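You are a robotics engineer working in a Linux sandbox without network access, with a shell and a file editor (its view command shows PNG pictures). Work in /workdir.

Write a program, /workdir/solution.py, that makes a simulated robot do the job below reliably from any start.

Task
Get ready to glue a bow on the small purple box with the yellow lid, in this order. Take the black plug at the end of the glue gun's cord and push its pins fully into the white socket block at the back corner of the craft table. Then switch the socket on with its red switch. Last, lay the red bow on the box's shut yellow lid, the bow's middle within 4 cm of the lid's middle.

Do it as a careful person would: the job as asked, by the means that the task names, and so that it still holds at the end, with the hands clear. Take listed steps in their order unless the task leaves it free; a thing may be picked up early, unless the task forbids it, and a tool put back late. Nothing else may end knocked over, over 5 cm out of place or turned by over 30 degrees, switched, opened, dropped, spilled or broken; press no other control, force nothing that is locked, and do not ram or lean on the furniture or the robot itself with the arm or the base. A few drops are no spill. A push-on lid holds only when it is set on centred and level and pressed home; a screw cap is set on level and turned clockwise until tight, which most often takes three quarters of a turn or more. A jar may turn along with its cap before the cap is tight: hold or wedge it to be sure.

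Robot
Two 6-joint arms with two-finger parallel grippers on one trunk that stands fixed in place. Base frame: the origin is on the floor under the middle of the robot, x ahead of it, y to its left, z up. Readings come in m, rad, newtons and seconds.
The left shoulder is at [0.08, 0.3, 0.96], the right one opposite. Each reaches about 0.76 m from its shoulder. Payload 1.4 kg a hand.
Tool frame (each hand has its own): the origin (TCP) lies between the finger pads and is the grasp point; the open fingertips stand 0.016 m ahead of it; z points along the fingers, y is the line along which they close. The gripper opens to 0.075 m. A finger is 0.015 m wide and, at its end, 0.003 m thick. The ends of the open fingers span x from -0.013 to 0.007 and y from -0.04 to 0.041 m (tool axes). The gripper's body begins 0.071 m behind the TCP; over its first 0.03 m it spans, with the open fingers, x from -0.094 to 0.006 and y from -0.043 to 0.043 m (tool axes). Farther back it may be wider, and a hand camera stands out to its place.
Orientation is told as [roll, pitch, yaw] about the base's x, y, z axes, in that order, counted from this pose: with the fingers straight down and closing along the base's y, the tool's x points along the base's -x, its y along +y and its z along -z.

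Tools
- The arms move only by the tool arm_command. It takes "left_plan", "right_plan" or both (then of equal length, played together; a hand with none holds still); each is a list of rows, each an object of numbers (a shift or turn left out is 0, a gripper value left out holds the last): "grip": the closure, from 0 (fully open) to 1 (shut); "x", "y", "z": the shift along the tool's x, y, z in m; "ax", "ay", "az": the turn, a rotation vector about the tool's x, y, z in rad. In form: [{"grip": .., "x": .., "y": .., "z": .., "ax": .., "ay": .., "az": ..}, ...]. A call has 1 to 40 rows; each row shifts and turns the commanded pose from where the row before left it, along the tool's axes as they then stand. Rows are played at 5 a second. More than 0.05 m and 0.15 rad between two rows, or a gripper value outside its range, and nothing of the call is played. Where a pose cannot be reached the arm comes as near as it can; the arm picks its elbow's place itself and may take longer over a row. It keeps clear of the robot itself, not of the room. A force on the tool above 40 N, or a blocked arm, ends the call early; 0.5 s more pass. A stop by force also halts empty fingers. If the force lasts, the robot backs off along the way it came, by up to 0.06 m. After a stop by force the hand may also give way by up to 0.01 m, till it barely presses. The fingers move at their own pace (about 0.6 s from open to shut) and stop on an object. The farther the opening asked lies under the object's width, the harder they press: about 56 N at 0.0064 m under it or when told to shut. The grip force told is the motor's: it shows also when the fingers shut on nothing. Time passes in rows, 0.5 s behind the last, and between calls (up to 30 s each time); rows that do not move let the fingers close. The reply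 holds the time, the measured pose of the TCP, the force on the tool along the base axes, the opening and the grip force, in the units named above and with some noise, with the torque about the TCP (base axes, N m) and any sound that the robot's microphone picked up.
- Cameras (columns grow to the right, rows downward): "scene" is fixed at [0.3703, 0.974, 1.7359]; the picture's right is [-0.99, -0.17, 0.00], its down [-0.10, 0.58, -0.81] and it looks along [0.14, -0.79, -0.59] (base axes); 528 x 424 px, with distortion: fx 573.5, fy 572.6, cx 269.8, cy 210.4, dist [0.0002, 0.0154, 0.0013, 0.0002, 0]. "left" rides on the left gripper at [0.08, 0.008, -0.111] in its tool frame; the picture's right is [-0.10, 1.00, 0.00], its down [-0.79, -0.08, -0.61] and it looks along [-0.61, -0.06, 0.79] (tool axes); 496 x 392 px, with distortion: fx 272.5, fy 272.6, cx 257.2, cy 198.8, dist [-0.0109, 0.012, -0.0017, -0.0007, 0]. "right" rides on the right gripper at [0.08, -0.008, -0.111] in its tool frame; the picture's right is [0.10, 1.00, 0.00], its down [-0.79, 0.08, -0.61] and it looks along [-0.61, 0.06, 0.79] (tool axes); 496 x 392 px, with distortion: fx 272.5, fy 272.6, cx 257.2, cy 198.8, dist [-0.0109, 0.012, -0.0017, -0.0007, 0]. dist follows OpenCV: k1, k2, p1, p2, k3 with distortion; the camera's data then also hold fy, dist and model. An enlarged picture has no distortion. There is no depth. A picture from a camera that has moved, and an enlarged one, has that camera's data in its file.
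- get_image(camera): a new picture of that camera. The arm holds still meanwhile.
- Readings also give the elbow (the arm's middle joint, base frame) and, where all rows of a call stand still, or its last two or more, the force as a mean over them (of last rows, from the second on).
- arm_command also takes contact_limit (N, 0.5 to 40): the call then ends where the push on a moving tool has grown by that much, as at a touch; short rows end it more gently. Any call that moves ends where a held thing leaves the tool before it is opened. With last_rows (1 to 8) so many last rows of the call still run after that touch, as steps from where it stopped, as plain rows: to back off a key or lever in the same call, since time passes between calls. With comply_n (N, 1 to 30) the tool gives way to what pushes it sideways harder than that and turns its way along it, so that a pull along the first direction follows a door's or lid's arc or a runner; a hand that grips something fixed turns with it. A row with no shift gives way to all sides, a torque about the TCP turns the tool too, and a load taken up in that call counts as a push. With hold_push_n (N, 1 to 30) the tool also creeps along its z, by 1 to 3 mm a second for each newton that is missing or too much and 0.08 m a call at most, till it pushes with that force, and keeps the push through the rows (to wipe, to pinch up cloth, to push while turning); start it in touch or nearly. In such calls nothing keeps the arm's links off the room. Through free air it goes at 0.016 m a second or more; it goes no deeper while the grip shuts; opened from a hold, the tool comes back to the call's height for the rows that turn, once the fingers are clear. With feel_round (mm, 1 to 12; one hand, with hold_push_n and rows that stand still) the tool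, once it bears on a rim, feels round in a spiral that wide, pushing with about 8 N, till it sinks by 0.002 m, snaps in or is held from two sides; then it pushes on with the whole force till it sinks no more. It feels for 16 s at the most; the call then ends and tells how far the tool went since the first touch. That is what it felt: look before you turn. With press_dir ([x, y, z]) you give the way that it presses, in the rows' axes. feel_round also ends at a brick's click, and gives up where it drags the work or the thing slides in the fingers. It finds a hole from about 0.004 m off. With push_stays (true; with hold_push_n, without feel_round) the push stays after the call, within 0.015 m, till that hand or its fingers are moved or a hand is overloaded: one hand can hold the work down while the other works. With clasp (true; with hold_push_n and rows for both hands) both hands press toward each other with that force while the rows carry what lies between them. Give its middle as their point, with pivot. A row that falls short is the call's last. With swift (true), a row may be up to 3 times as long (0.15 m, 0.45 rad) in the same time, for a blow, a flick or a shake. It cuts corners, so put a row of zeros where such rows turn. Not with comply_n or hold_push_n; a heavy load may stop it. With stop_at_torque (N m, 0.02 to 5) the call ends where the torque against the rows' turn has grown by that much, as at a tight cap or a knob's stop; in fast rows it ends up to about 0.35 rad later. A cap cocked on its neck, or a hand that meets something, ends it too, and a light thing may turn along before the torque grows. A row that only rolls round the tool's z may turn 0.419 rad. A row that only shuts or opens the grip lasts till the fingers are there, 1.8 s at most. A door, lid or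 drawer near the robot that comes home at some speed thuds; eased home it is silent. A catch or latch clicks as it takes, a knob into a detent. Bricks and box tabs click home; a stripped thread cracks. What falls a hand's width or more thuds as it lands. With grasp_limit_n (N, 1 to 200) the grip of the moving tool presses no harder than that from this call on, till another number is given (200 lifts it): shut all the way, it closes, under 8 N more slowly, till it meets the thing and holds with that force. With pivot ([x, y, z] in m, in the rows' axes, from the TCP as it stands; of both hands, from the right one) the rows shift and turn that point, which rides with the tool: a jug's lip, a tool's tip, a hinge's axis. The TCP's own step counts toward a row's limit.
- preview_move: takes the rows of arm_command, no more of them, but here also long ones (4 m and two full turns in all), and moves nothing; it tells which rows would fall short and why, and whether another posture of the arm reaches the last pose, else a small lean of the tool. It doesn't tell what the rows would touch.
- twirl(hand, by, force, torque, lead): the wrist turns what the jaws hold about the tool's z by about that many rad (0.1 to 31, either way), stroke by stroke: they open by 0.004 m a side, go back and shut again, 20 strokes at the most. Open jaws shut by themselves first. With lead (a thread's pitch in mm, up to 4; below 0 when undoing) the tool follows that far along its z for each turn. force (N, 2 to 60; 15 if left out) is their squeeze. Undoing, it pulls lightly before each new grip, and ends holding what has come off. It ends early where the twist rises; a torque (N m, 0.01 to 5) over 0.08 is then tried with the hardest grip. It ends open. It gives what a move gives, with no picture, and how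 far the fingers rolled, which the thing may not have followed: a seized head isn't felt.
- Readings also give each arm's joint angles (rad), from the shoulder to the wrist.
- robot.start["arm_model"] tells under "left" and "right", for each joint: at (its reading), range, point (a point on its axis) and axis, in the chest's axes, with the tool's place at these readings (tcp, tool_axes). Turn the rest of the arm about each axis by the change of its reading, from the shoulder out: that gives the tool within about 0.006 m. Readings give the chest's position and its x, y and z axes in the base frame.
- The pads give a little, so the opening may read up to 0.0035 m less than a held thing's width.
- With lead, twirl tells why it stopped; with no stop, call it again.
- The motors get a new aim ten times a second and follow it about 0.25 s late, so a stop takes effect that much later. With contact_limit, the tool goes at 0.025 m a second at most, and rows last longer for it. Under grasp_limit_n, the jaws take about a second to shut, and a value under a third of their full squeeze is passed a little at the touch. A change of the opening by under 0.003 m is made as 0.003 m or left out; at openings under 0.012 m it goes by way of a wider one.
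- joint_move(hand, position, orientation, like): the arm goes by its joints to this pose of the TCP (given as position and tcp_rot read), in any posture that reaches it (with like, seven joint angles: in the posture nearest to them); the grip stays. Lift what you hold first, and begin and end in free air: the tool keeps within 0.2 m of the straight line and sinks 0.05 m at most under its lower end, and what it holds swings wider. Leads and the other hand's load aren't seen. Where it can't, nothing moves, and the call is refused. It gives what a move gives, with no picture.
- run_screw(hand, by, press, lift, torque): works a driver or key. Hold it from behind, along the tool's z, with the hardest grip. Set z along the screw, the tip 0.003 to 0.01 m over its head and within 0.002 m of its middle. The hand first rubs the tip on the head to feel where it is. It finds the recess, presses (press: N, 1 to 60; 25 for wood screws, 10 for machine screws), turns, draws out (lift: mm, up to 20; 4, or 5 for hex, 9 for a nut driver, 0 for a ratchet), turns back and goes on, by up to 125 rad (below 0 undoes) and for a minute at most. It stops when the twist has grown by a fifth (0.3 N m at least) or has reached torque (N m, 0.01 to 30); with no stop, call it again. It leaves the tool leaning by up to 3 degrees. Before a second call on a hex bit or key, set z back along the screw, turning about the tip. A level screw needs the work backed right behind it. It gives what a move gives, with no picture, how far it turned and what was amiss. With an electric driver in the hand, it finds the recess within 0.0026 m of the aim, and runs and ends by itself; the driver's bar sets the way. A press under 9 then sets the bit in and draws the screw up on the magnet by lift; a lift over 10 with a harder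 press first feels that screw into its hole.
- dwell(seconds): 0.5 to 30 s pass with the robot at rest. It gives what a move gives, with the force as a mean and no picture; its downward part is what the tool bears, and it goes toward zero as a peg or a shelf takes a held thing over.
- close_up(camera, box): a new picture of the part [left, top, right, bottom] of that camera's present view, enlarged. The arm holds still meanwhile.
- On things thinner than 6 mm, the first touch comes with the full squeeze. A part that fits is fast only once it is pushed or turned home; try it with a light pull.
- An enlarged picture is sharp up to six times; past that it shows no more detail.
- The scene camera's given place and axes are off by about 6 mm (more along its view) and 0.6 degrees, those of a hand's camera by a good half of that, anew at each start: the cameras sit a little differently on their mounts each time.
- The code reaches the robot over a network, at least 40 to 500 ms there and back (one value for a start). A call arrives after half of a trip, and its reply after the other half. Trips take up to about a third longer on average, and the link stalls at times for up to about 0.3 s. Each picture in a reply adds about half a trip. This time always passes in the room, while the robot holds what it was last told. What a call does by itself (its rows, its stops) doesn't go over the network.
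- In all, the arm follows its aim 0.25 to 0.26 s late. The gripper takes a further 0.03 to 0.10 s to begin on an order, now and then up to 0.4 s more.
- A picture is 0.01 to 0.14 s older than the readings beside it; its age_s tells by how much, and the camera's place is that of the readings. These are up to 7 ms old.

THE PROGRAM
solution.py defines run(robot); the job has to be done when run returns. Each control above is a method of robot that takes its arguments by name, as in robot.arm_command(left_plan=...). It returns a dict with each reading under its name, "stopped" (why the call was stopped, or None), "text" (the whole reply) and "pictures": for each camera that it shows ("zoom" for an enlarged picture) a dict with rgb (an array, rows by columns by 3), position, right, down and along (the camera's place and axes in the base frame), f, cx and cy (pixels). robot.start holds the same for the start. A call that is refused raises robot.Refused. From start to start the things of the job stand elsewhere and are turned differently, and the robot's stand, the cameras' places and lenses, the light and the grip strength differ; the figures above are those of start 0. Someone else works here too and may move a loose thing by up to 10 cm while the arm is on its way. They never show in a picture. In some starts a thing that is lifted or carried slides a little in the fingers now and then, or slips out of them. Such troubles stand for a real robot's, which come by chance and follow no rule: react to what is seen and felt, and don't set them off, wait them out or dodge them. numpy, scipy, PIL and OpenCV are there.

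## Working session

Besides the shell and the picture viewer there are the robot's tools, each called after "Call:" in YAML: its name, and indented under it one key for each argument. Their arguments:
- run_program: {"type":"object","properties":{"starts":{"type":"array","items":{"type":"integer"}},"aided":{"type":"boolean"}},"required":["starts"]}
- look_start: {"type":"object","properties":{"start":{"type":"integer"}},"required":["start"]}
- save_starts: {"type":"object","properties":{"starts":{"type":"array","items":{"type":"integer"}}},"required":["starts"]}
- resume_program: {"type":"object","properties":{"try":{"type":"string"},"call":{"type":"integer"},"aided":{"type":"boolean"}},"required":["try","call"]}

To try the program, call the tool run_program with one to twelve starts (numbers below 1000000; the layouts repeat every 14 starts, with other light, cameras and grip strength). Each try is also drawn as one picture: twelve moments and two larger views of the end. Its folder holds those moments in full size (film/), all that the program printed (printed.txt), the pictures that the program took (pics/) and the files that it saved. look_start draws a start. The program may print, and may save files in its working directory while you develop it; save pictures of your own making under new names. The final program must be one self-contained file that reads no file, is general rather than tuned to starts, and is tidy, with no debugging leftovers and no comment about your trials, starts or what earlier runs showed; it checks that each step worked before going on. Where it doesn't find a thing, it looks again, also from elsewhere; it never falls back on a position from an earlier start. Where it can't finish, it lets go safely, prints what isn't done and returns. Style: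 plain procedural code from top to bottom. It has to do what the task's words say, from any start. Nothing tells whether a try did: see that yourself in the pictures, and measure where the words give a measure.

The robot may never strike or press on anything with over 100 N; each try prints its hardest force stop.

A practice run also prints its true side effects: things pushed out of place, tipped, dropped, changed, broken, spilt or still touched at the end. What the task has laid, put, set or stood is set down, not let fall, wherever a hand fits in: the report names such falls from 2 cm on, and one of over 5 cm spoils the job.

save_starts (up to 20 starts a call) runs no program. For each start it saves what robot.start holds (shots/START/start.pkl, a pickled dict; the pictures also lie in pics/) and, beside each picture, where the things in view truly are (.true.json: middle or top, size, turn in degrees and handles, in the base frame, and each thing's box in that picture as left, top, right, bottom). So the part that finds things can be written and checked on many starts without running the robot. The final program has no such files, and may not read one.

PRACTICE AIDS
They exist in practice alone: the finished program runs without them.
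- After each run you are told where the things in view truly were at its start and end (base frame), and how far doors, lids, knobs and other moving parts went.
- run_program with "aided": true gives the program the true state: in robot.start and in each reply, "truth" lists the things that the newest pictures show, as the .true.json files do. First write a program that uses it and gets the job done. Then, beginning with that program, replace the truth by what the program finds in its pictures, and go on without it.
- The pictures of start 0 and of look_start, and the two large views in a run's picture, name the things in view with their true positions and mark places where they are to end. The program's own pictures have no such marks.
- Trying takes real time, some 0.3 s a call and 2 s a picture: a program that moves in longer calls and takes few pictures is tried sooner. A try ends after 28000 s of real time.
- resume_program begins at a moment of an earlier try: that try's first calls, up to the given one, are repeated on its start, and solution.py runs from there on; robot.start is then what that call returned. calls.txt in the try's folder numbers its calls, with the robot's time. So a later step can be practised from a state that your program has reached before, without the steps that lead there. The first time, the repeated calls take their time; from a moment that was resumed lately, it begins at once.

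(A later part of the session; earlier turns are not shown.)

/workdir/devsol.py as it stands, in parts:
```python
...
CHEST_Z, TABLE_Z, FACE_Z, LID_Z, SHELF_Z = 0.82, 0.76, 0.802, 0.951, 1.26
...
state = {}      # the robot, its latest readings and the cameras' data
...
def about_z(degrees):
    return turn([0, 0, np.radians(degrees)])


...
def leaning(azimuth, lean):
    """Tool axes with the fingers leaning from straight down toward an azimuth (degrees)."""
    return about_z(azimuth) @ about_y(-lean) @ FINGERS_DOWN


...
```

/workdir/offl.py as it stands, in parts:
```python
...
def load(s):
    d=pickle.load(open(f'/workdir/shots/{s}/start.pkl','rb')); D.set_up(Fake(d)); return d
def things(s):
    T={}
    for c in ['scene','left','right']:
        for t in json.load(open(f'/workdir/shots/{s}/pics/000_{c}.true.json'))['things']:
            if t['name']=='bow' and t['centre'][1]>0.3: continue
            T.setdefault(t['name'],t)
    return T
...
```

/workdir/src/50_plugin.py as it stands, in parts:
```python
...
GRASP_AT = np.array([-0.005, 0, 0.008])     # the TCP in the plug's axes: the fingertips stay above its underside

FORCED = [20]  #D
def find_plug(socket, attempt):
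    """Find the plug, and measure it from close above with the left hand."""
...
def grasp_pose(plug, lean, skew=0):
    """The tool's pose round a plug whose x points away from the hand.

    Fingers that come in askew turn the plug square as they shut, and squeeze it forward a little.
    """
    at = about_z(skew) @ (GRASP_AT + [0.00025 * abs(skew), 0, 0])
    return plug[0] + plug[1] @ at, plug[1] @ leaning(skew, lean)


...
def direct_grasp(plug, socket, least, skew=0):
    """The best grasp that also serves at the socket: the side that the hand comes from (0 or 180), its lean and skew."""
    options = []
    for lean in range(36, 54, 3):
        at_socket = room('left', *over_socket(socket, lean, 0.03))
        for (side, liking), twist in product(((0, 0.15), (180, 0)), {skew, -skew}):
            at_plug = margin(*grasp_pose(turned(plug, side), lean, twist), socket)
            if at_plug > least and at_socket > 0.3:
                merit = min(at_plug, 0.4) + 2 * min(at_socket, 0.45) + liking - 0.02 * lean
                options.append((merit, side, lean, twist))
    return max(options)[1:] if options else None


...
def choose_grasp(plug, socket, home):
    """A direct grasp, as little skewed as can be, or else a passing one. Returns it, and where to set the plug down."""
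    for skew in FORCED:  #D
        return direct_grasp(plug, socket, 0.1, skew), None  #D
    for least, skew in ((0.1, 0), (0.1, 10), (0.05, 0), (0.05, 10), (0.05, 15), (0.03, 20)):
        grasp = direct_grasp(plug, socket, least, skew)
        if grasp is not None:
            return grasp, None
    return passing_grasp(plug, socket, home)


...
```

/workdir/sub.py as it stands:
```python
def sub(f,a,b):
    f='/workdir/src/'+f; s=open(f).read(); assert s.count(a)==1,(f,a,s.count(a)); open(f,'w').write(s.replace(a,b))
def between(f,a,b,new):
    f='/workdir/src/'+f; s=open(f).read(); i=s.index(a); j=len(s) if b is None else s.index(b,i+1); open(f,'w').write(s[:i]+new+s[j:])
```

```bash
cd /workdir; cat > /tmp/e3.py <<'E'
from sub import sub
f='50_plugin.py'
sub(f,'''    """The tool's pose round a plug whose x points away from the hand.

    Fingers that come in askew turn the plug square as they shut, and squeeze it forward a little.
    """
    at = about_z(skew) @ (GRASP_AT + [0.00025 * abs(skew), 0, 0])
    return plug[0] + plug[1] @ at, plug[1] @ leaning(skew, lean)
''','''    """The tool's pose round a plug whose x points away from the hand. Skewed fingers turn it square as they shut."""
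    return plug[0] + plug[1] @ about_z(skew) @ GRASP_AT, plug[1] @ leaning(skew, lean)
''')
sub(f,'FORCED = [20]  #D\n','')
sub(f,'''    for skew in FORCED:  #D
        return direct_grasp(plug, socket, 0.1, skew), None  #D
''','')
sub(f,'''"""The best grasp that also serves at the socket: the side that the hand comes from (0 or 180), its lean and skew."""''','''"""The best grasp that also serves at the socket: the hand's side (0 or 180), lean and skew. None out of reach."""''')
E
PYTHONPATH=.:$PYTHONPATH python3 /tmp/e3.py; python3 build.py
cat > /tmp/a7.py <<'E'
import numpy as np, offl, devsol as D, time
from devsol import *
D.VERBOSE=False
for s in range(14):
    offl.load(s); T=offl.things(s); state['shelf_x']=T['table socket']['centre'][0]-0.04
    socket=dict(at=np.r_[T['table socket']['centre'][:2],FACE_Z],axes=np.eye(3))
    t=T['glue gun plug']; plug=(np.r_[t['centre'][:2],0.851],about_z(t['yaw']+90))
    print(s,choose_grasp(plug,socket,None)[0],end='; ')
print()
offl.load(7); T=offl.things(7); state['shelf_x']=T['table socket']['centre'][0]-0.04
socket=dict(at=np.r_[T['table socket']['centre'][:2],FACE_Z],axes=np.eye(3))
for xy,yaw in (((0.535,0.14),154),((0.54,0.128),159),((0.54,0.128),165),((0.54,0.128),175),((0.55,0.10),165),((0.56,0.06),160)):
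    plug=(np.r_[xy,0.851],about_z(yaw+90)); t=time.time()
    try: r=choose_grasp(plug,socket,np.r_[0.535,0.14,0.82]); print(xy,yaw,r[0],r[1] is None,round(time.time()-t,1))
    except GiveUp as e: print(xy,yaw,e)
E
PYTHONPATH=.:$PYTHONPATH python3 /tmp/a7.py; python3 build.py final; awk 'length>120' solution.py | wc -l; grep -nE "trace|#D|truth|open\(|FORCED|Recorder" solution.py; python3 -m pyflakes solution.py 2>&1 | head; diff final_v2.py solution.py
```

```text
1518 lines
0 (0, 42, 0); 1 (0, 42, 0); 2 (180, 36, 0); 3 (0, 36, 0); 4 (180, 45, 0); 5 (0, 36, 0); 6 (0, 36, 0); 7 (180, 42, 0); 8 (0, 42, 0); 9 (180, 36, 0); 10 (0, 36, 0); 11 (180, 36, 0); 12 (0, 36, 0); 13 (0, 36, 0); 
(0.535, 0.14) 154 (180, 42, 0) True 0.1
(0.54, 0.128) 159 (0, 45, 10) True 0.2
(0.54, 0.128) 165 (0, 45, 10) True 0.3
(0.54, 0.128) 175 (0, 45, 0) True 0.1
(0.55, 0.1) 165 (0, 45, 10) True 0.3
(0.56, 0.06) 160 (0, 48, 15) True 0.9
1418 lines
0
python3.13: No module named pyflakes
6a7,8
> from itertools import product
> 
323,324c325,326
<     if state[hand + '_finger_gap'] < 0.042:
<         grip(hand, state[hand + '_finger_gap'] + 0.025)
---
>     if holds(hand) or state[hand + '_finger_gap'] < 0.042:
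>         grip(hand, min(state[hand + '_finger_gap'] + 0.025, FULL_OPENING))
815,817c817,819
< def grasp_pose(plug, lean):
<     """The tool's pose round a plug whose x points away from the hand."""
<     return plug[0] + plug[1] @ GRASP_AT, plug[1] @ leaning(0, lean)
---
> def grasp_pose(plug, lean, skew=0):
>     """The tool's pose round a plug whose x points away from the hand. Skewed fingers turn it square as they shut."""
>     return plug[0] + plug[1] @ about_z(skew) @ GRASP_AT, plug[1] @ leaning(skew, lean)
835,836c837,838
< def direct_grasp(plug, socket, least):
<     """The best grasp that also serves at the socket: the side that the hand comes from (0 or 180), and its lean."""
---
> def direct_grasp(plug, socket, least, skew=0):
>     """The best grasp that also serves at the socket: the hand's side (0 or 180), lean and skew. None out of reach."""
840,841c842,843
<         for side, liking in ((0, 0.15), (180, 0)):
<             at_plug = margin(*grasp_pose(turned(plug, side), lean), socket)
---
>         for (side, liking), twist in product(((0, 0.15), (180, 0)), {skew, -skew}):
>             at_plug = margin(*grasp_pose(turned(plug, side), lean, twist), socket)
843c845,846
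<                 options.append((min(at_plug, 0.4) + 2 * min(at_socket, 0.45) + liking - 0.02 * lean, side, lean))
---
>                 merit = min(at_plug, 0.4) + 2 * min(at_socket, 0.45) + liking - 0.02 * lean
>                 options.append((merit, side, lean, twist))
850c853
<     Returns the side, the lean and the tool's pose at home.
---
>     Returns the grasp and the tool's pose at home.
860c863
<                         options.append((min(margin(*end, socket) for end in poses), side, lean, poses[1]))
---
>                         options.append((min(margin(*end, socket) for end in poses), (side, lean, 0), poses[1]))
866c869,878
< def grasp_plug(plug, lean):
---
> def choose_grasp(plug, socket, home):
>     """A direct grasp, as little skewed as can be, or else a passing one. Returns it, and where to set the plug down."""
>     for least, skew in ((0.1, 0), (0.1, 10), (0.05, 0), (0.05, 10), (0.05, 15), (0.03, 20)):
>         grasp = direct_grasp(plug, socket, least, skew)
>         if grasp is not None:
>             return grasp, None
>     return passing_grasp(plug, socket, home)
> 
> 
> def grasp_plug(plug, lean, skew):
869c881
<         p, R = grasp_pose(plug, lean)
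---
>         p, R = grasp_pose(plug, lean, skew)
879c891
<         p, R = grasp_pose(plug, lean)
---
>         p, R = grasp_pose(plug, lean, skew)
1071,1074c1083,1087
<         grasp = direct_grasp(plug, socket, 0.05)
<         side, lean, goal = (*grasp, None) if grasp else passing_grasp(plug, socket, home)
<         held = grasp_plug(turned(plug, side), lean)
<         if held is not None and goal is not None:
---
>         (side, lean, skew), goal = choose_grasp(plug, socket, home)
>         held = grasp_plug(turned(plug, side), lean, skew)
>         if held is None:
>             let_go('left')
>         elif goal is not None:
1077c1090
<         elif held is not None and carry_plug(socket, side, lean) and enter_holes(socket, held):
---
>         elif carry_plug(socket, side, lean) and enter_holes(socket, held):
```

```bash
cd /workdir; cp solution.py final_v3.py
```

```text
(no output)
```

Call:
run_program:
  starts: [400,401,402,403,404,405,406]

```text
start 400: the program ran to its end; ended at 200 s after 144 calls; force stops 0; side effects: none; picture: runs/039_start400/film.png
truly, at the start (base frame, m): glue gun plug middle [0.424, 0.13, 0.841], turned -133.0 degrees; table socket middle [0.68, 0.35, 0.791], turned -90.0 degrees; socket switch middle [0.68, 0.282, 0.803], turned to -11.0 degrees (shut -11.0, open 11.0); bow middle [0.636, -0.24, 0.825], turned -74.0 degrees; keepsake box middle [0.502, -0.421, 0.882], turned -98.0 degrees; ink pad middle [0.415, -0.2, 0.827], turned -93.0 degrees; glue gun cord middle [0.275, 0.386, 0.772]; keepsake box drawer middle [0.484, -0.419, 0.842], slid to 0.0 (shut 0.0, open 0.095); hot glue stick middle [0.54, 0.47, 0.867], slid to 0.0 (shut 0.0, open 0.049); rubber stamp middle [0.42, -0.1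, 0.851], turned -82.0 degrees; keepsake box lid middle [0.498, -0.42, 0.948], turned to -0.0 degrees (shut 0.0, open 110.0); glue gun middle [0.54, 0.554, 0.815], turned 90.0 degrees; glue gun trigger middle [0.54, 0.547, 0.807], turned to -0.0 degrees (shut 0.0, open 24.0); top craft chest drawer middle [0.502, -0.18, 0.697], slid to 0.0 (shut 0.0, open 0.353); stick-on gem middle [0.545, -0.13, 0.825], turned -90.0 degrees; backing card middle [0.545, -0.107, 0.82], turned -90.0 degrees
truly, at the end (base frame, m): glue gun plug middle [0.68, 0.35, 0.805], turned -90.0 degrees; table socket middle [0.68, 0.35, 0.791], turned -90.0 degrees; socket switch middle [0.68, 0.282, 0.803], turned to 11.0 degrees (shut -11.0, open 11.0); bow middle [0.499, -0.425, 0.956], turned -54.0 degrees; keepsake box middle [0.502, -0.423, 0.882], turned -97.0 degrees; keepsake box lid middle [0.498, -0.423, 0.948], turned to -0.0 degrees (shut 0.0, open 110.0); keepsake box drawer middle [0.484, -0.421, 0.842], slid to 0.0 (shut 0.0, open 0.095); ink pad middle [0.415, -0.2, 0.827], turned -93.0 degrees; glue gun cord middle [0.359, 0.417, 0.767]; hot glue stick middle [0.54, 0.47, 0.867], slid to 0.0 (shut 0.0, open 0.049); rubber stamp middle [0.42, -0.1, 0.851], turned -82.0 degrees; glue gun middle [0.54, 0.554, 0.815], turned 90.0 degrees; glue gun trigger middle [0.54, 0.547, 0.807], turned to -0.0 degrees (shut 0.0, open 24.0); stick-on gem middle [0.545, -0.13, 0.825], turned -90.0 degrees; backing card middle [0.545, -0.107, 0.82], turned -90.0 degrees; stick-on gem middle [0.545, -0.085, 0.825], turned -90.0 degrees
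truly, parts that move: socket switch turns from -11 (shut) to 11 (open) degrees: -11 at the start, -11 to 11 on the way, 11 at the end; keepsake box drawer slides from 0 (shut) to 95 (open) mm: 0 at the start, 0 to 0 on the way, 0 at the end; hot glue stick slides from 0 (shut) to 49 (open) mm: 0 at the start, 0 to 0 on the way, 0 at the end; keepsake box lid turns from 0 (shut) to 110 (open) degrees: -0 at the start, -0 to -0 on the way, -0 at the end; glue gun trigger turns from 0 (shut) to 24 (open) degrees: -0 at the start, -0 to -0 on the way, -0 at the end; top craft chest drawer slides from 0 (shut) to 353 (open) mm: 0 at the start, 0 to 0 on the way, 0 at the end; small spray bottle trigger turns from 0 (shut) to 20 (open) degrees: -0 at the start, -0 to -0 on the way, -0 at the end; dial turns from 0 (shut) to 355 (open) degrees: 0 at the start, 0 to 0 on the way, 0 at the end
All done.

start 401: the program ran to its end; ended at 186 s after 152 calls; force stops 0; side effects: none; picture: runs/039_start401/film.png
truly, at the start (base frame, m): glue gun plug middle [0.425, 0.114, 0.841], turned 54.0 degrees; table socket middle [0.63, 0.35, 0.791], turned -90.0 degrees; socket switch middle [0.63, 0.282, 0.803], turned to -11.0 degrees (shut -11.0, open 11.0); bow middle [0.479, -0.18, 0.825], turned -8.0 degrees; keepsake box middle [0.471, -0.418, 0.882], turned -15.0 degrees; ink pad middle [0.365, -0.2, 0.827], turned -93.0 degrees; rubber stamp middle [0.37, -0.1, 0.851], turned -82.0 degrees; glue gun cord middle [0.304, 0.347, 0.777]; stick-on gem middle [0.495, -0.13, 0.825], turned -90.0 degrees; backing card middle [0.495, -0.107, 0.82], turned -90.0 degrees; stick-on gem middle [0.495, -0.085, 0.825], turned -90.0 degrees; hot glue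 stick middle [0.49, 0.47, 0.867], slid to 0.0 (shut 0.0, open 0.049); top craft chest drawer middle [0.452, -0.18, 0.697], slid to 0.0 (shut 0.0, open 0.353); keepsake box lid middle [0.47, -0.422, 0.948], turned to -0.0 degrees (shut 0.0, open 110.0); glue gun middle [0.49, 0.554, 0.815], turned 90.0 degrees; sponge middle [0.62, -0.12, 0.836]
truly, at the end (base frame, m): glue gun plug middle [0.63, 0.35, 0.805], turned 90.0 degrees; table socket middle [0.63, 0.35, 0.791], turned -90.0 degrees; socket switch middle [0.63, 0.282, 0.803], turned to 11.0 degrees (shut -11.0, open 11.0); bow middle [0.467, -0.421, 0.956], turned -18.0 degrees; keepsake box middle [0.471, -0.418, 0.882], turned -15.0 degrees; keepsake box lid middle [0.47, -0.422, 0.948], turned to -0.0 degrees (shut 0.0, open 110.0); hot glue stick middle [0.49, 0.47, 0.867], slid to 0.0 (shut 0.0, open 0.049); ink pad middle [0.365, -0.2, 0.827], turned -93.0 degrees; glue gun cord middle [0.376, 0.419, 0.768]; rubber stamp middle [0.37, -0.1, 0.851], turned -82.0 degrees; glue gun middle [0.49, 0.554, 0.815], turned 90.0 degrees; glue gun trigger middle [0.49, 0.547, 0.807], turned to -0.0 degrees (shut 0.0, open 24.0); stick-on gem middle [0.495, -0.13, 0.825], turned -90.0 degrees; backing card middle [0.495, -0.107, 0.82], turned -90.0 degrees; stick-on gem middle [0.495, -0.085, 0.825], turned -90.0 degrees; dial middle [0.67, -0.23, 0.868], turned to 0.0 degrees (shut 0.0, open 355.0)
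truly, parts that move: socket switch turns from -11 (shut) to 11 (open) degrees: -11 at the start, -11 to 11 on the way, 11 at the end; hot glue stick slides from 0 (shut) to 49 (open) mm: 0 at the start, 0 to 0 on the way, 0 at the end; top craft chest drawer slides from 0 (shut) to 353 (open) mm: 0 at the start, 0 to 0 on the way, 0 at the end; keepsake box lid turns from 0 (shut) to 110 (open) degrees: -0 at the start, -0 to -0 on the way, -0 at the end; glue gun trigger turns from 0 (shut) to 24 (open) degrees: -0 at the start, -0 to -0 on the way, -0 at the end; small spray bottle trigger turns from 0 (shut) to 20 (open) degrees: -0 at the start, -0 to -0 on the way, -0 at the end; dial turns from 0 (shut) to 355 (open) degrees: 0 at the start, 0 to 0 on the way, 0 at the end
All done.

start 402: the program ran to its end; ended at 224 s after 156 calls; force stops 0; side effects: none; picture: runs/039_start402/film.png
truly, at the start (base frame, m): glue gun plug middle [0.523, 0.078, 0.841], turned -108.0 degrees; table socket middle [0.58, 0.4, 0.791], turned -90.0 degrees; socket switch middle [0.58, 0.332, 0.803], turned to -11.0 degrees (shut -11.0, open 11.0); bow middle [0.53, -0.151, 0.825], turned -10.0 degrees; keepsake box middle [0.589, -0.393, 0.882], turned -75.0 degrees; ink pad middle [0.315, -0.15, 0.827], turned -93.0 degrees; glue gun cord middle [0.245, 0.378, 0.781]; keepsake box drawer middle [0.572, -0.398, 0.842], slid to 0.0 (shut 0.0, open 0.095); keepsake box lid middle [0.586, -0.394, 0.948], turned to -0.0 degrees (shut 0.0, open 110.0); stick-on gem middle [0.445, -0.08, 0.825], turned -90.0 degrees; dial middle [0.62, -0.18, 0.868], turned to 0.0 degrees (shut 0.0, open 355.0); top craft chest drawer middle [0.402, -0.13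, 0.697], slid to 0.0 (shut 0.0, open 0.353); backing card middle [0.445, -0.057, 0.82], turned -90.0 degrees; kitchen timer middle [0.62, -0.18, 0.837], turned -90.0 degrees; bead jar lid middle [0.62, 0.17, 0.909], turned -90.0 degrees; bead jar middle [0.62, 0.17, 0.866], turned -90.0 degrees
truly, at the end (base frame, m): glue gun plug middle [0.58, 0.4, 0.805], turned -90.0 degrees; table socket middle [0.58, 0.4, 0.791], turned -90.0 degrees; socket switch middle [0.58, 0.332, 0.803], turned to 11.0 degrees (shut -11.0, open 11.0); bow middle [0.592, -0.393, 0.956], turned -32.0 degrees; keepsake box middle [0.585, -0.39, 0.882], turned -75.0 degrees; keepsake box lid middle [0.582, -0.391, 0.948], turned to -0.0 degrees (shut 0.0, open 110.0); ink pad middle [0.315, -0.15, 0.827], turned -93.0 degrees; keepsake box drawer middle [0.568, -0.395, 0.842], slid to 0.0 (shut 0.0, open 0.095); glue gun cord middle [0.246, 0.458, 0.767]; glue gun middle [0.44, 0.604, 0.815], turned 90.0 degrees; rubber stamp middle [0.32, -0.05, 0.851], turned -82.0 degrees; bead jar lid middle [0.62, 0.17, 0.909], turned -90.0 degrees; stick-on gem middle [0.445, -0.08, 0.825], turned -90.0 degrees; paint bottle middle [0.569, 0.194, 1.336], turned -84.0 degrees; dial middle [0.62, -0.18, 0.868], turned to 0.0 degrees (shut 0.0, open 355.0); backing card middle [0.445, -0.057, 0.82], turned -90.0 degrees
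truly, parts that move: socket switch turns from -11 (shut) to 11 (open) degrees: -11 at the start, -11 to 11 on the way, 11 at the end; keepsake box drawer slides from 0 (shut) to 95 (open) mm: 0 at the start, 0 to 0 on the way, 0 at the end; keepsake box lid turns from 0 (shut) to 110 (open) degrees: -0 at the start, -0 to -0 on the way, -0 at the end; dial turns from 0 (shut) to 355 (open) degrees: 0 at the start, 0 to 0 on the way, 0 at the end; top craft chest drawer slides from 0 (shut) to 353 (open) mm: 0 at the start, 0 to 0 on the way, 0 at the end; small spray bottle trigger turns from 0 (shut) to 20 (open) degrees: -0 at the start, -0 to -0 on the way, -0 at the end
All done.

start 403: the program ran to its end; ended at 251 s after 143 calls; force stops 1, the hardest at 40 N; side effects: none; picture: runs/039_start403/film.png
truly, at the start (base frame, m): glue gun plug middle [0.537, 0.111, 0.841], turned 43.0 degrees; table socket middle [0.63, 0.35, 0.791], turned -90.0 degrees; socket switch middle [0.63, 0.282, 0.803], turned to -11.0 degrees (shut -11.0, open 11.0); bow middle [0.537, -0.234, 0.825], turned -78.0 degrees; keepsake box middle [0.501, -0.416, 0.882], turned 112.0 degrees; ink pad middle [0.365, -0.2, 0.827], turned -93.0 degrees; rubber stamp middle [0.37, -0.1, 0.851], turned -82.0 degrees; glue gun cord middle [0.314, 0.202, 0.788]; backing card middle [0.495, -0.107, 0.82], turned -90.0 degrees; hot glue stick middle [0.49, 0.47, 0.867], slid to 0.0 (shut 0.0, open 0.049); top craft chest drawer middle [0.452, -0.18, 0.697], slid to 0.0 (shut 0.0, open 0.353); keepsake box lid middle [0.505, -0.415, 0.948], turned to -0.0 degrees (shut 0.0, open 110.0); glue gun middle [0.49, 0.554, 0.815], turned 90.0 degrees; sponge middle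 [0.62, -0.12, 0.836]; glue gun trigger middle [0.49, 0.547, 0.807], turned to -0.0 degrees (shut 0.0, open 24.0); bead jar middle [0.67, 0.12, 0.866], turned -90.0 degrees
truly, at the end (base frame, m): glue gun plug middle [0.63, 0.35, 0.805], turned 90.0 degrees; table socket middle [0.63, 0.35, 0.791], turned -90.0 degrees; socket switch middle [0.63, 0.282, 0.803], turned to 11.0 degrees (shut -11.0, open 11.0); bow middle [0.503, -0.421, 0.956], turned -22.0 degrees; keepsake box middle [0.501, -0.417, 0.882], turned 112.0 degrees; keepsake box lid middle [0.505, -0.416, 0.948], turned to -0.0 degrees (shut 0.0, open 110.0); hot glue stick middle [0.49, 0.47, 0.867], slid to 0.0 (shut 0.0, open 0.049); ink pad middle [0.365, -0.2, 0.827], turned -93.0 degrees; glue gun cord middle [0.392, 0.29, 0.795]; keepsake box drawer middle [0.518, -0.41, 0.842], slid to 0.0001 (shut 0.0, open 0.095); rubber stamp middle [0.37, -0.1, 0.851], turned -82.0 degrees; glue gun middle [0.49, 0.554, 0.815], turned 90.0 degrees; glue gun trigger middle [0.49, 0.547, 0.807], turned to -0.0 degrees (shut 0.0, open 24.0); stick-on gem middle [0.495, -0.13, 0.825], turned -90.0 degrees; backing card middle [0.495, -0.107, 0.82], turned -90.0 degrees; stick-on gem middle [0.495, -0.085, 0.825], turned -90.0 degrees
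truly, parts that move: socket switch turns from -11 (shut) to 11 (open) degrees: -11 at the start, -11 to 11 on the way, 11 at the end; hot glue stick slides from 0 (shut) to 49 (open) mm: 0 at the start, 0 to 0 on the way, 0 at the end; top craft chest drawer slides from 0 (shut) to 353 (open) mm: 0 at the start, 0 to 0 on the way, 0 at the end; keepsake box lid turns from 0 (shut) to 110 (open) degrees: -0 at the start, -0 to -0 on the way, -0 at the end; glue gun trigger turns from 0 (shut) to 24 (open) degrees: -0 at the start, -0 to -0 on the way, -0 at the end; small spray bottle trigger turns from 0 (shut) to 20 (open) degrees: -0 at the start, -0 to -0 on the way, -0 at the end; keepsake box drawer slides from 0 (shut) to 95 (open) mm: 0 at the start, 0 to 0.1 on the way, 0.1 at the end; dial turns from 0 (shut) to 355 (open) degrees: 0 at the start, 0 to 0 on the way, 0 at the end
All done.

start 404: the program ran to its end; ended at 218 s after 142 calls; force stops 0; side effects: none; picture: runs/039_start404/film.png
truly, at the start (base frame, m): glue gun plug middle [0.49, 0.012, 0.841], turned -162.0 degrees; table socket middle [0.63, 0.35, 0.791], turned -90.0 degrees; socket switch middle [0.63, 0.282, 0.803], turned to -11.0 degrees (shut -11.0, open 11.0); bow middle [0.525, -0.239, 0.825], turned 102.0 degrees; keepsake box middle [0.493, -0.4, 0.882], turned 5.0 degrees; ink pad middle [0.365, -0.2, 0.827], turned -93.0 degrees; rubber stamp middle [0.37, -0.1, 0.851], turned -82.0 degrees; stick-on gem middle [0.495, -0.13, 0.825], turned -90.0 degrees; glue gun cord middle [0.276, 0.338, 0.778]; backing card middle [0.495, -0.107, 0.82], turned -90.0 degrees; stick-on gem middle [0.495, -0.085, 0.825], turned -90.0 degrees; hot glue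 stick middle [0.49, 0.47, 0.867], slid to 0.0 (shut 0.0, open 0.049); top craft chest drawer middle [0.452, -0.18, 0.697], slid to 0.0 (shut 0.0, open 0.353); keepsake box lid middle [0.493, -0.404, 0.948], turned to -0.0 degrees (shut 0.0, open 110.0); glue gun middle [0.49, 0.554, 0.815], turned 90.0 degrees; sponge middle [0.62, -0.12, 0.836]
truly, at the end (base frame, m): glue gun plug middle [0.63, 0.35, 0.805], turned -90.0 degrees; table socket middle [0.63, 0.35, 0.791], turned -90.0 degrees; socket switch middle [0.63, 0.282, 0.803], turned to 11.0 degrees (shut -11.0, open 11.0); bow middle [0.495, -0.409, 0.956], turned 167.0 degrees; keepsake box middle [0.493, -0.4, 0.882], turned 5.0 degrees; keepsake box lid middle [0.494, -0.404, 0.948], turned to -0.0 degrees (shut 0.0, open 110.0); hot glue stick middle [0.49, 0.47, 0.867], slid to 0.0 (shut 0.0, open 0.049); ink pad middle [0.365, -0.2, 0.827], turned -93.0 degrees; glue gun cord middle [0.288, 0.402, 0.768]; glue gun middle [0.49, 0.554, 0.815], turned 90.0 degrees; rubber stamp middle [0.37, -0.1, 0.851], turned -82.0 degrees; glue gun trigger middle [0.49, 0.547, 0.807], turned to -0.0 degrees (shut 0.0, open 24.0); stick-on gem middle [0.495, -0.13, 0.825], turned -90.0 degrees; backing card middle [0.495, -0.107, 0.82], turned -90.0 degrees; stick-on gem middle [0.495, -0.085, 0.825], turned -90.0 degrees; dial middle [0.67, -0.23, 0.868], turned to 0.0 degrees (shut 0.0, open 355.0)
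truly, parts that move: socket switch turns from -11 (shut) to 11 (open) degrees: -11 at the start, -11 to 11 on the way, 11 at the end; hot glue stick slides from 0 (shut) to 49 (open) mm: 0 at the start, 0 to 0 on the way, 0 at the end; top craft chest drawer slides from 0 (shut) to 353 (open) mm: 0 at the start, 0 to 0 on the way, 0 at the end; keepsake box lid turns from 0 (shut) to 110 (open) degrees: -0 at the start, -0 to -0 on the way, -0 at the end; glue gun trigger turns from 0 (shut) to 24 (open) degrees: -0 at the start, -0 to -0 on the way, -0 at the end; dial turns from 0 (shut) to 355 (open) degrees: 0 at the start, 0 to 0 on the way, 0 at the end
All done.

start 405: the program ran to its end; ended at 185 s after 131 calls; force stops 0; side effects: none; picture: runs/039_start405/film.png
truly, at the start (base frame, m): glue gun plug middle [0.462, 0.134, 0.841], turned -22.0 degrees; table socket middle [0.58, 0.4, 0.791], turned -90.0 degrees; socket switch middle [0.58, 0.332, 0.803], turned to -11.0 degrees (shut -11.0, open 11.0); bow middle [0.484, -0.186, 0.825], turned -20.0 degrees; keepsake box middle [0.592, -0.417, 0.882], turned -24.0 degrees; ink pad middle [0.315, -0.15, 0.827], turned -93.0 degrees; glue gun cord middle [0.211, 0.361, 0.782]; hot glue stick middle [0.44, 0.52, 0.867], slid to 0.0 (shut 0.0, open 0.049); stick-on gem middle [0.445, -0.08, 0.825], turned -90.0 degrees; keepsake box lid middle [0.59, -0.421, 0.948], turned to -0.0 degrees (shut 0.0, open 110.0); dial middle [0.62, -0.18, 0.868], turned to 0.0 degrees (shut 0.0, open 355.0); top craft chest drawer middle [0.402, -0.13, 0.697], slid to 0.0 (shut 0.0, open 0.353); backing card middle [0.445, -0.057, 0.82], turned -90.0 degrees; kitchen timer middle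 [0.62, -0.18, 0.837], turned -90.0 degrees; bead jar lid middle [0.62, 0.17, 0.909], turned -90.0 degrees; bead jar middle [0.62, 0.17, 0.866], turned -90.0 degrees
truly, at the end (base frame, m): glue gun plug middle [0.58, 0.4, 0.805], turned -90.0 degrees; table socket middle [0.58, 0.4, 0.791], turned -90.0 degrees; socket switch middle [0.58, 0.332, 0.803], turned to 11.0 degrees (shut -11.0, open 11.0); bow middle [0.588, -0.423, 0.956], turned -16.0 degrees; keepsake box middle [0.585, -0.415, 0.882], turned -24.0 degrees; hot glue stick middle [0.44, 0.52, 0.867], slid to 0.0 (shut 0.0, open 0.049); keepsake box lid middle [0.583, -0.419, 0.948], turned to -0.0 degrees (shut 0.0, open 110.0); ink pad middle [0.315, -0.15, 0.827], turned -93.0 degrees; glue gun cord middle [0.254, 0.473, 0.767]; keepsake box drawer middle [0.578, -0.432, 0.842], slid to 0.0003 (shut 0.0, open 0.095); glue gun middle [0.44, 0.604, 0.815], turned 90.0 degrees; bead jar lid middle [0.62, 0.17, 0.909], turned -90.0 degrees; paint bottle middle [0.569, 0.194, 1.336], turned -84.0 degrees; rubber stamp middle [0.32, -0.05, 0.851], turned -82.0 degrees; stick-on gem middle [0.445, -0.08, 0.825], turned -90.0 degrees; dial middle [0.62, -0.18, 0.868], turned to 0.0 degrees (shut 0.0, open 355.0)
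truly, parts that move: socket switch turns from -11 (shut) to 11 (open) degrees: -11 at the start, -11 to 11 on the way, 11 at the end; hot glue stick slides from 0 (shut) to 49 (open) mm: 0 at the start, 0 to 0 on the way, 0 at the end; keepsake box lid turns from 0 (shut) to 110 (open) degrees: -0 at the start, -0 to -0 on the way, -0 at the end; dial turns from 0 (shut) to 355 (open) degrees: 0 at the start, 0 to 0 on the way, 0 at the end; top craft chest drawer slides from 0 (shut) to 353 (open) mm: 0 at the start, 0 to 0 on the way, 0 at the end; keepsake box drawer slides from 0 (shut) to 95 (open) mm: 0 at the start, 0 to 0.3 on the way, 0.3 at the end
All done.

start 406: the program ran to its end; ended at 212 s after 144 calls; force stops 0; side effects: none; picture: runs/039_start406/film.png
truly, at the start (base frame, m): glue gun plug middle [0.576, 0.032, 0.841], turned -101.0 degrees; table socket middle [0.68, 0.35, 0.791], turned -90.0 degrees; socket switch middle [0.68, 0.282, 0.803], turned to -11.0 degrees (shut -11.0, open 11.0); bow middle [0.523, -0.25, 0.825], turned 162.0 degrees; keepsake box middle [0.516, -0.433, 0.882], turned 171.0 degrees; glue gun cord middle [0.324, 0.332, 0.78]; ink pad middle [0.415, -0.2, 0.827], turned -93.0 degrees; hot glue stick middle [0.54, 0.47, 0.867], slid to 0.0 (shut 0.0, open 0.049); rubber stamp middle [0.42, -0.1, 0.851], turned -82.0 degrees; keepsake box drawer middle [0.519, -0.415, 0.842], slid to 0.0 (shut 0.0, open 0.095); keepsake box lid middle [0.517, -0.429, 0.948], turned to -0.0 degrees (shut 0.0, open 110.0); glue gun middle [0.54, 0.554, 0.815], turned 90.0 degrees; glue gun trigger middle [0.54, 0.547, 0.807], turned to -0.0 degrees (shut 0.0, open 24.0); top craft chest drawer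 middle [0.502, -0.18, 0.697], slid to 0.0 (shut 0.0, open 0.353); stick-on gem middle [0.545, -0.13, 0.825], turned -90.0 degrees; backing card middle [0.545, -0.107, 0.82], turned -90.0 degrees
truly, at the end (base frame, m): glue gun plug middle [0.68, 0.35, 0.805], turned -90.0 degrees; table socket middle [0.68, 0.35, 0.791], turned -90.0 degrees; socket switch middle [0.68, 0.282, 0.803], turned to 11.0 degrees (shut -11.0, open 11.0); bow middle [0.511, -0.433, 0.956], turned 163.0 degrees; keepsake box middle [0.516, -0.436, 0.882], turned 171.0 degrees; keepsake box lid middle [0.516, -0.432, 0.948], turned to -0.0 degrees (shut 0.0, open 110.0); keepsake box drawer middle [0.519, -0.418, 0.842], slid to 0.0 (shut 0.0, open 0.095); ink pad middle [0.415, -0.2, 0.827], turned -93.0 degrees; glue gun cord middle [0.35, 0.414, 0.767]; hot glue stick middle [0.54, 0.47, 0.867], slid to 0.0 (shut 0.0, open 0.049); rubber stamp middle [0.42, -0.1, 0.851], turned -82.0 degrees; glue gun middle [0.54, 0.554, 0.815], turned 90.0 degrees; glue gun trigger middle [0.54, 0.547, 0.807], turned to -0.0 degrees (shut 0.0, open 24.0); stick-on gem middle [0.545, -0.13, 0.825], turned -90.0 degrees; backing card middle [0.545, -0.107, 0.82], turned -90.0 degrees; stick-on gem middle [0.545, -0.085, 0.825], turned -90.0 degrees
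truly, parts that move: socket switch turns from -11 (shut) to 11 (open) degrees: -11 at the start, -11 to 11 on the way, 11 at the end; hot glue stick slides from 0 (shut) to 49 (open) mm: 0 at the start, 0 to 0 on the way, 0 at the end; keepsake box drawer slides from 0 (shut) to 95 (open) mm: 0 at the start, 0 to 0 on the way, 0 at the end; keepsake box lid turns from 0 (shut) to 110 (open) degrees: -0 at the start, -0 to -0 on the way, -0 at the end; glue gun trigger turns from 0 (shut) to 24 (open) degrees: -0 at the start, -0 to -0 on the way, -0 at the end; top craft chest drawer slides from 0 (shut) to 353 (open) mm: 0 at the start, 0 to 0 on the way, 0 at the end; small spray bottle trigger turns from 0 (shut) to 20 (open) degrees: -0 at the start, -0 to -0 on the way, -0 at the end; dial turns from 0 (shut) to 355 (open) degrees: 0 at the start, 0 to 0 on the way, 0 at the end
All done.
```

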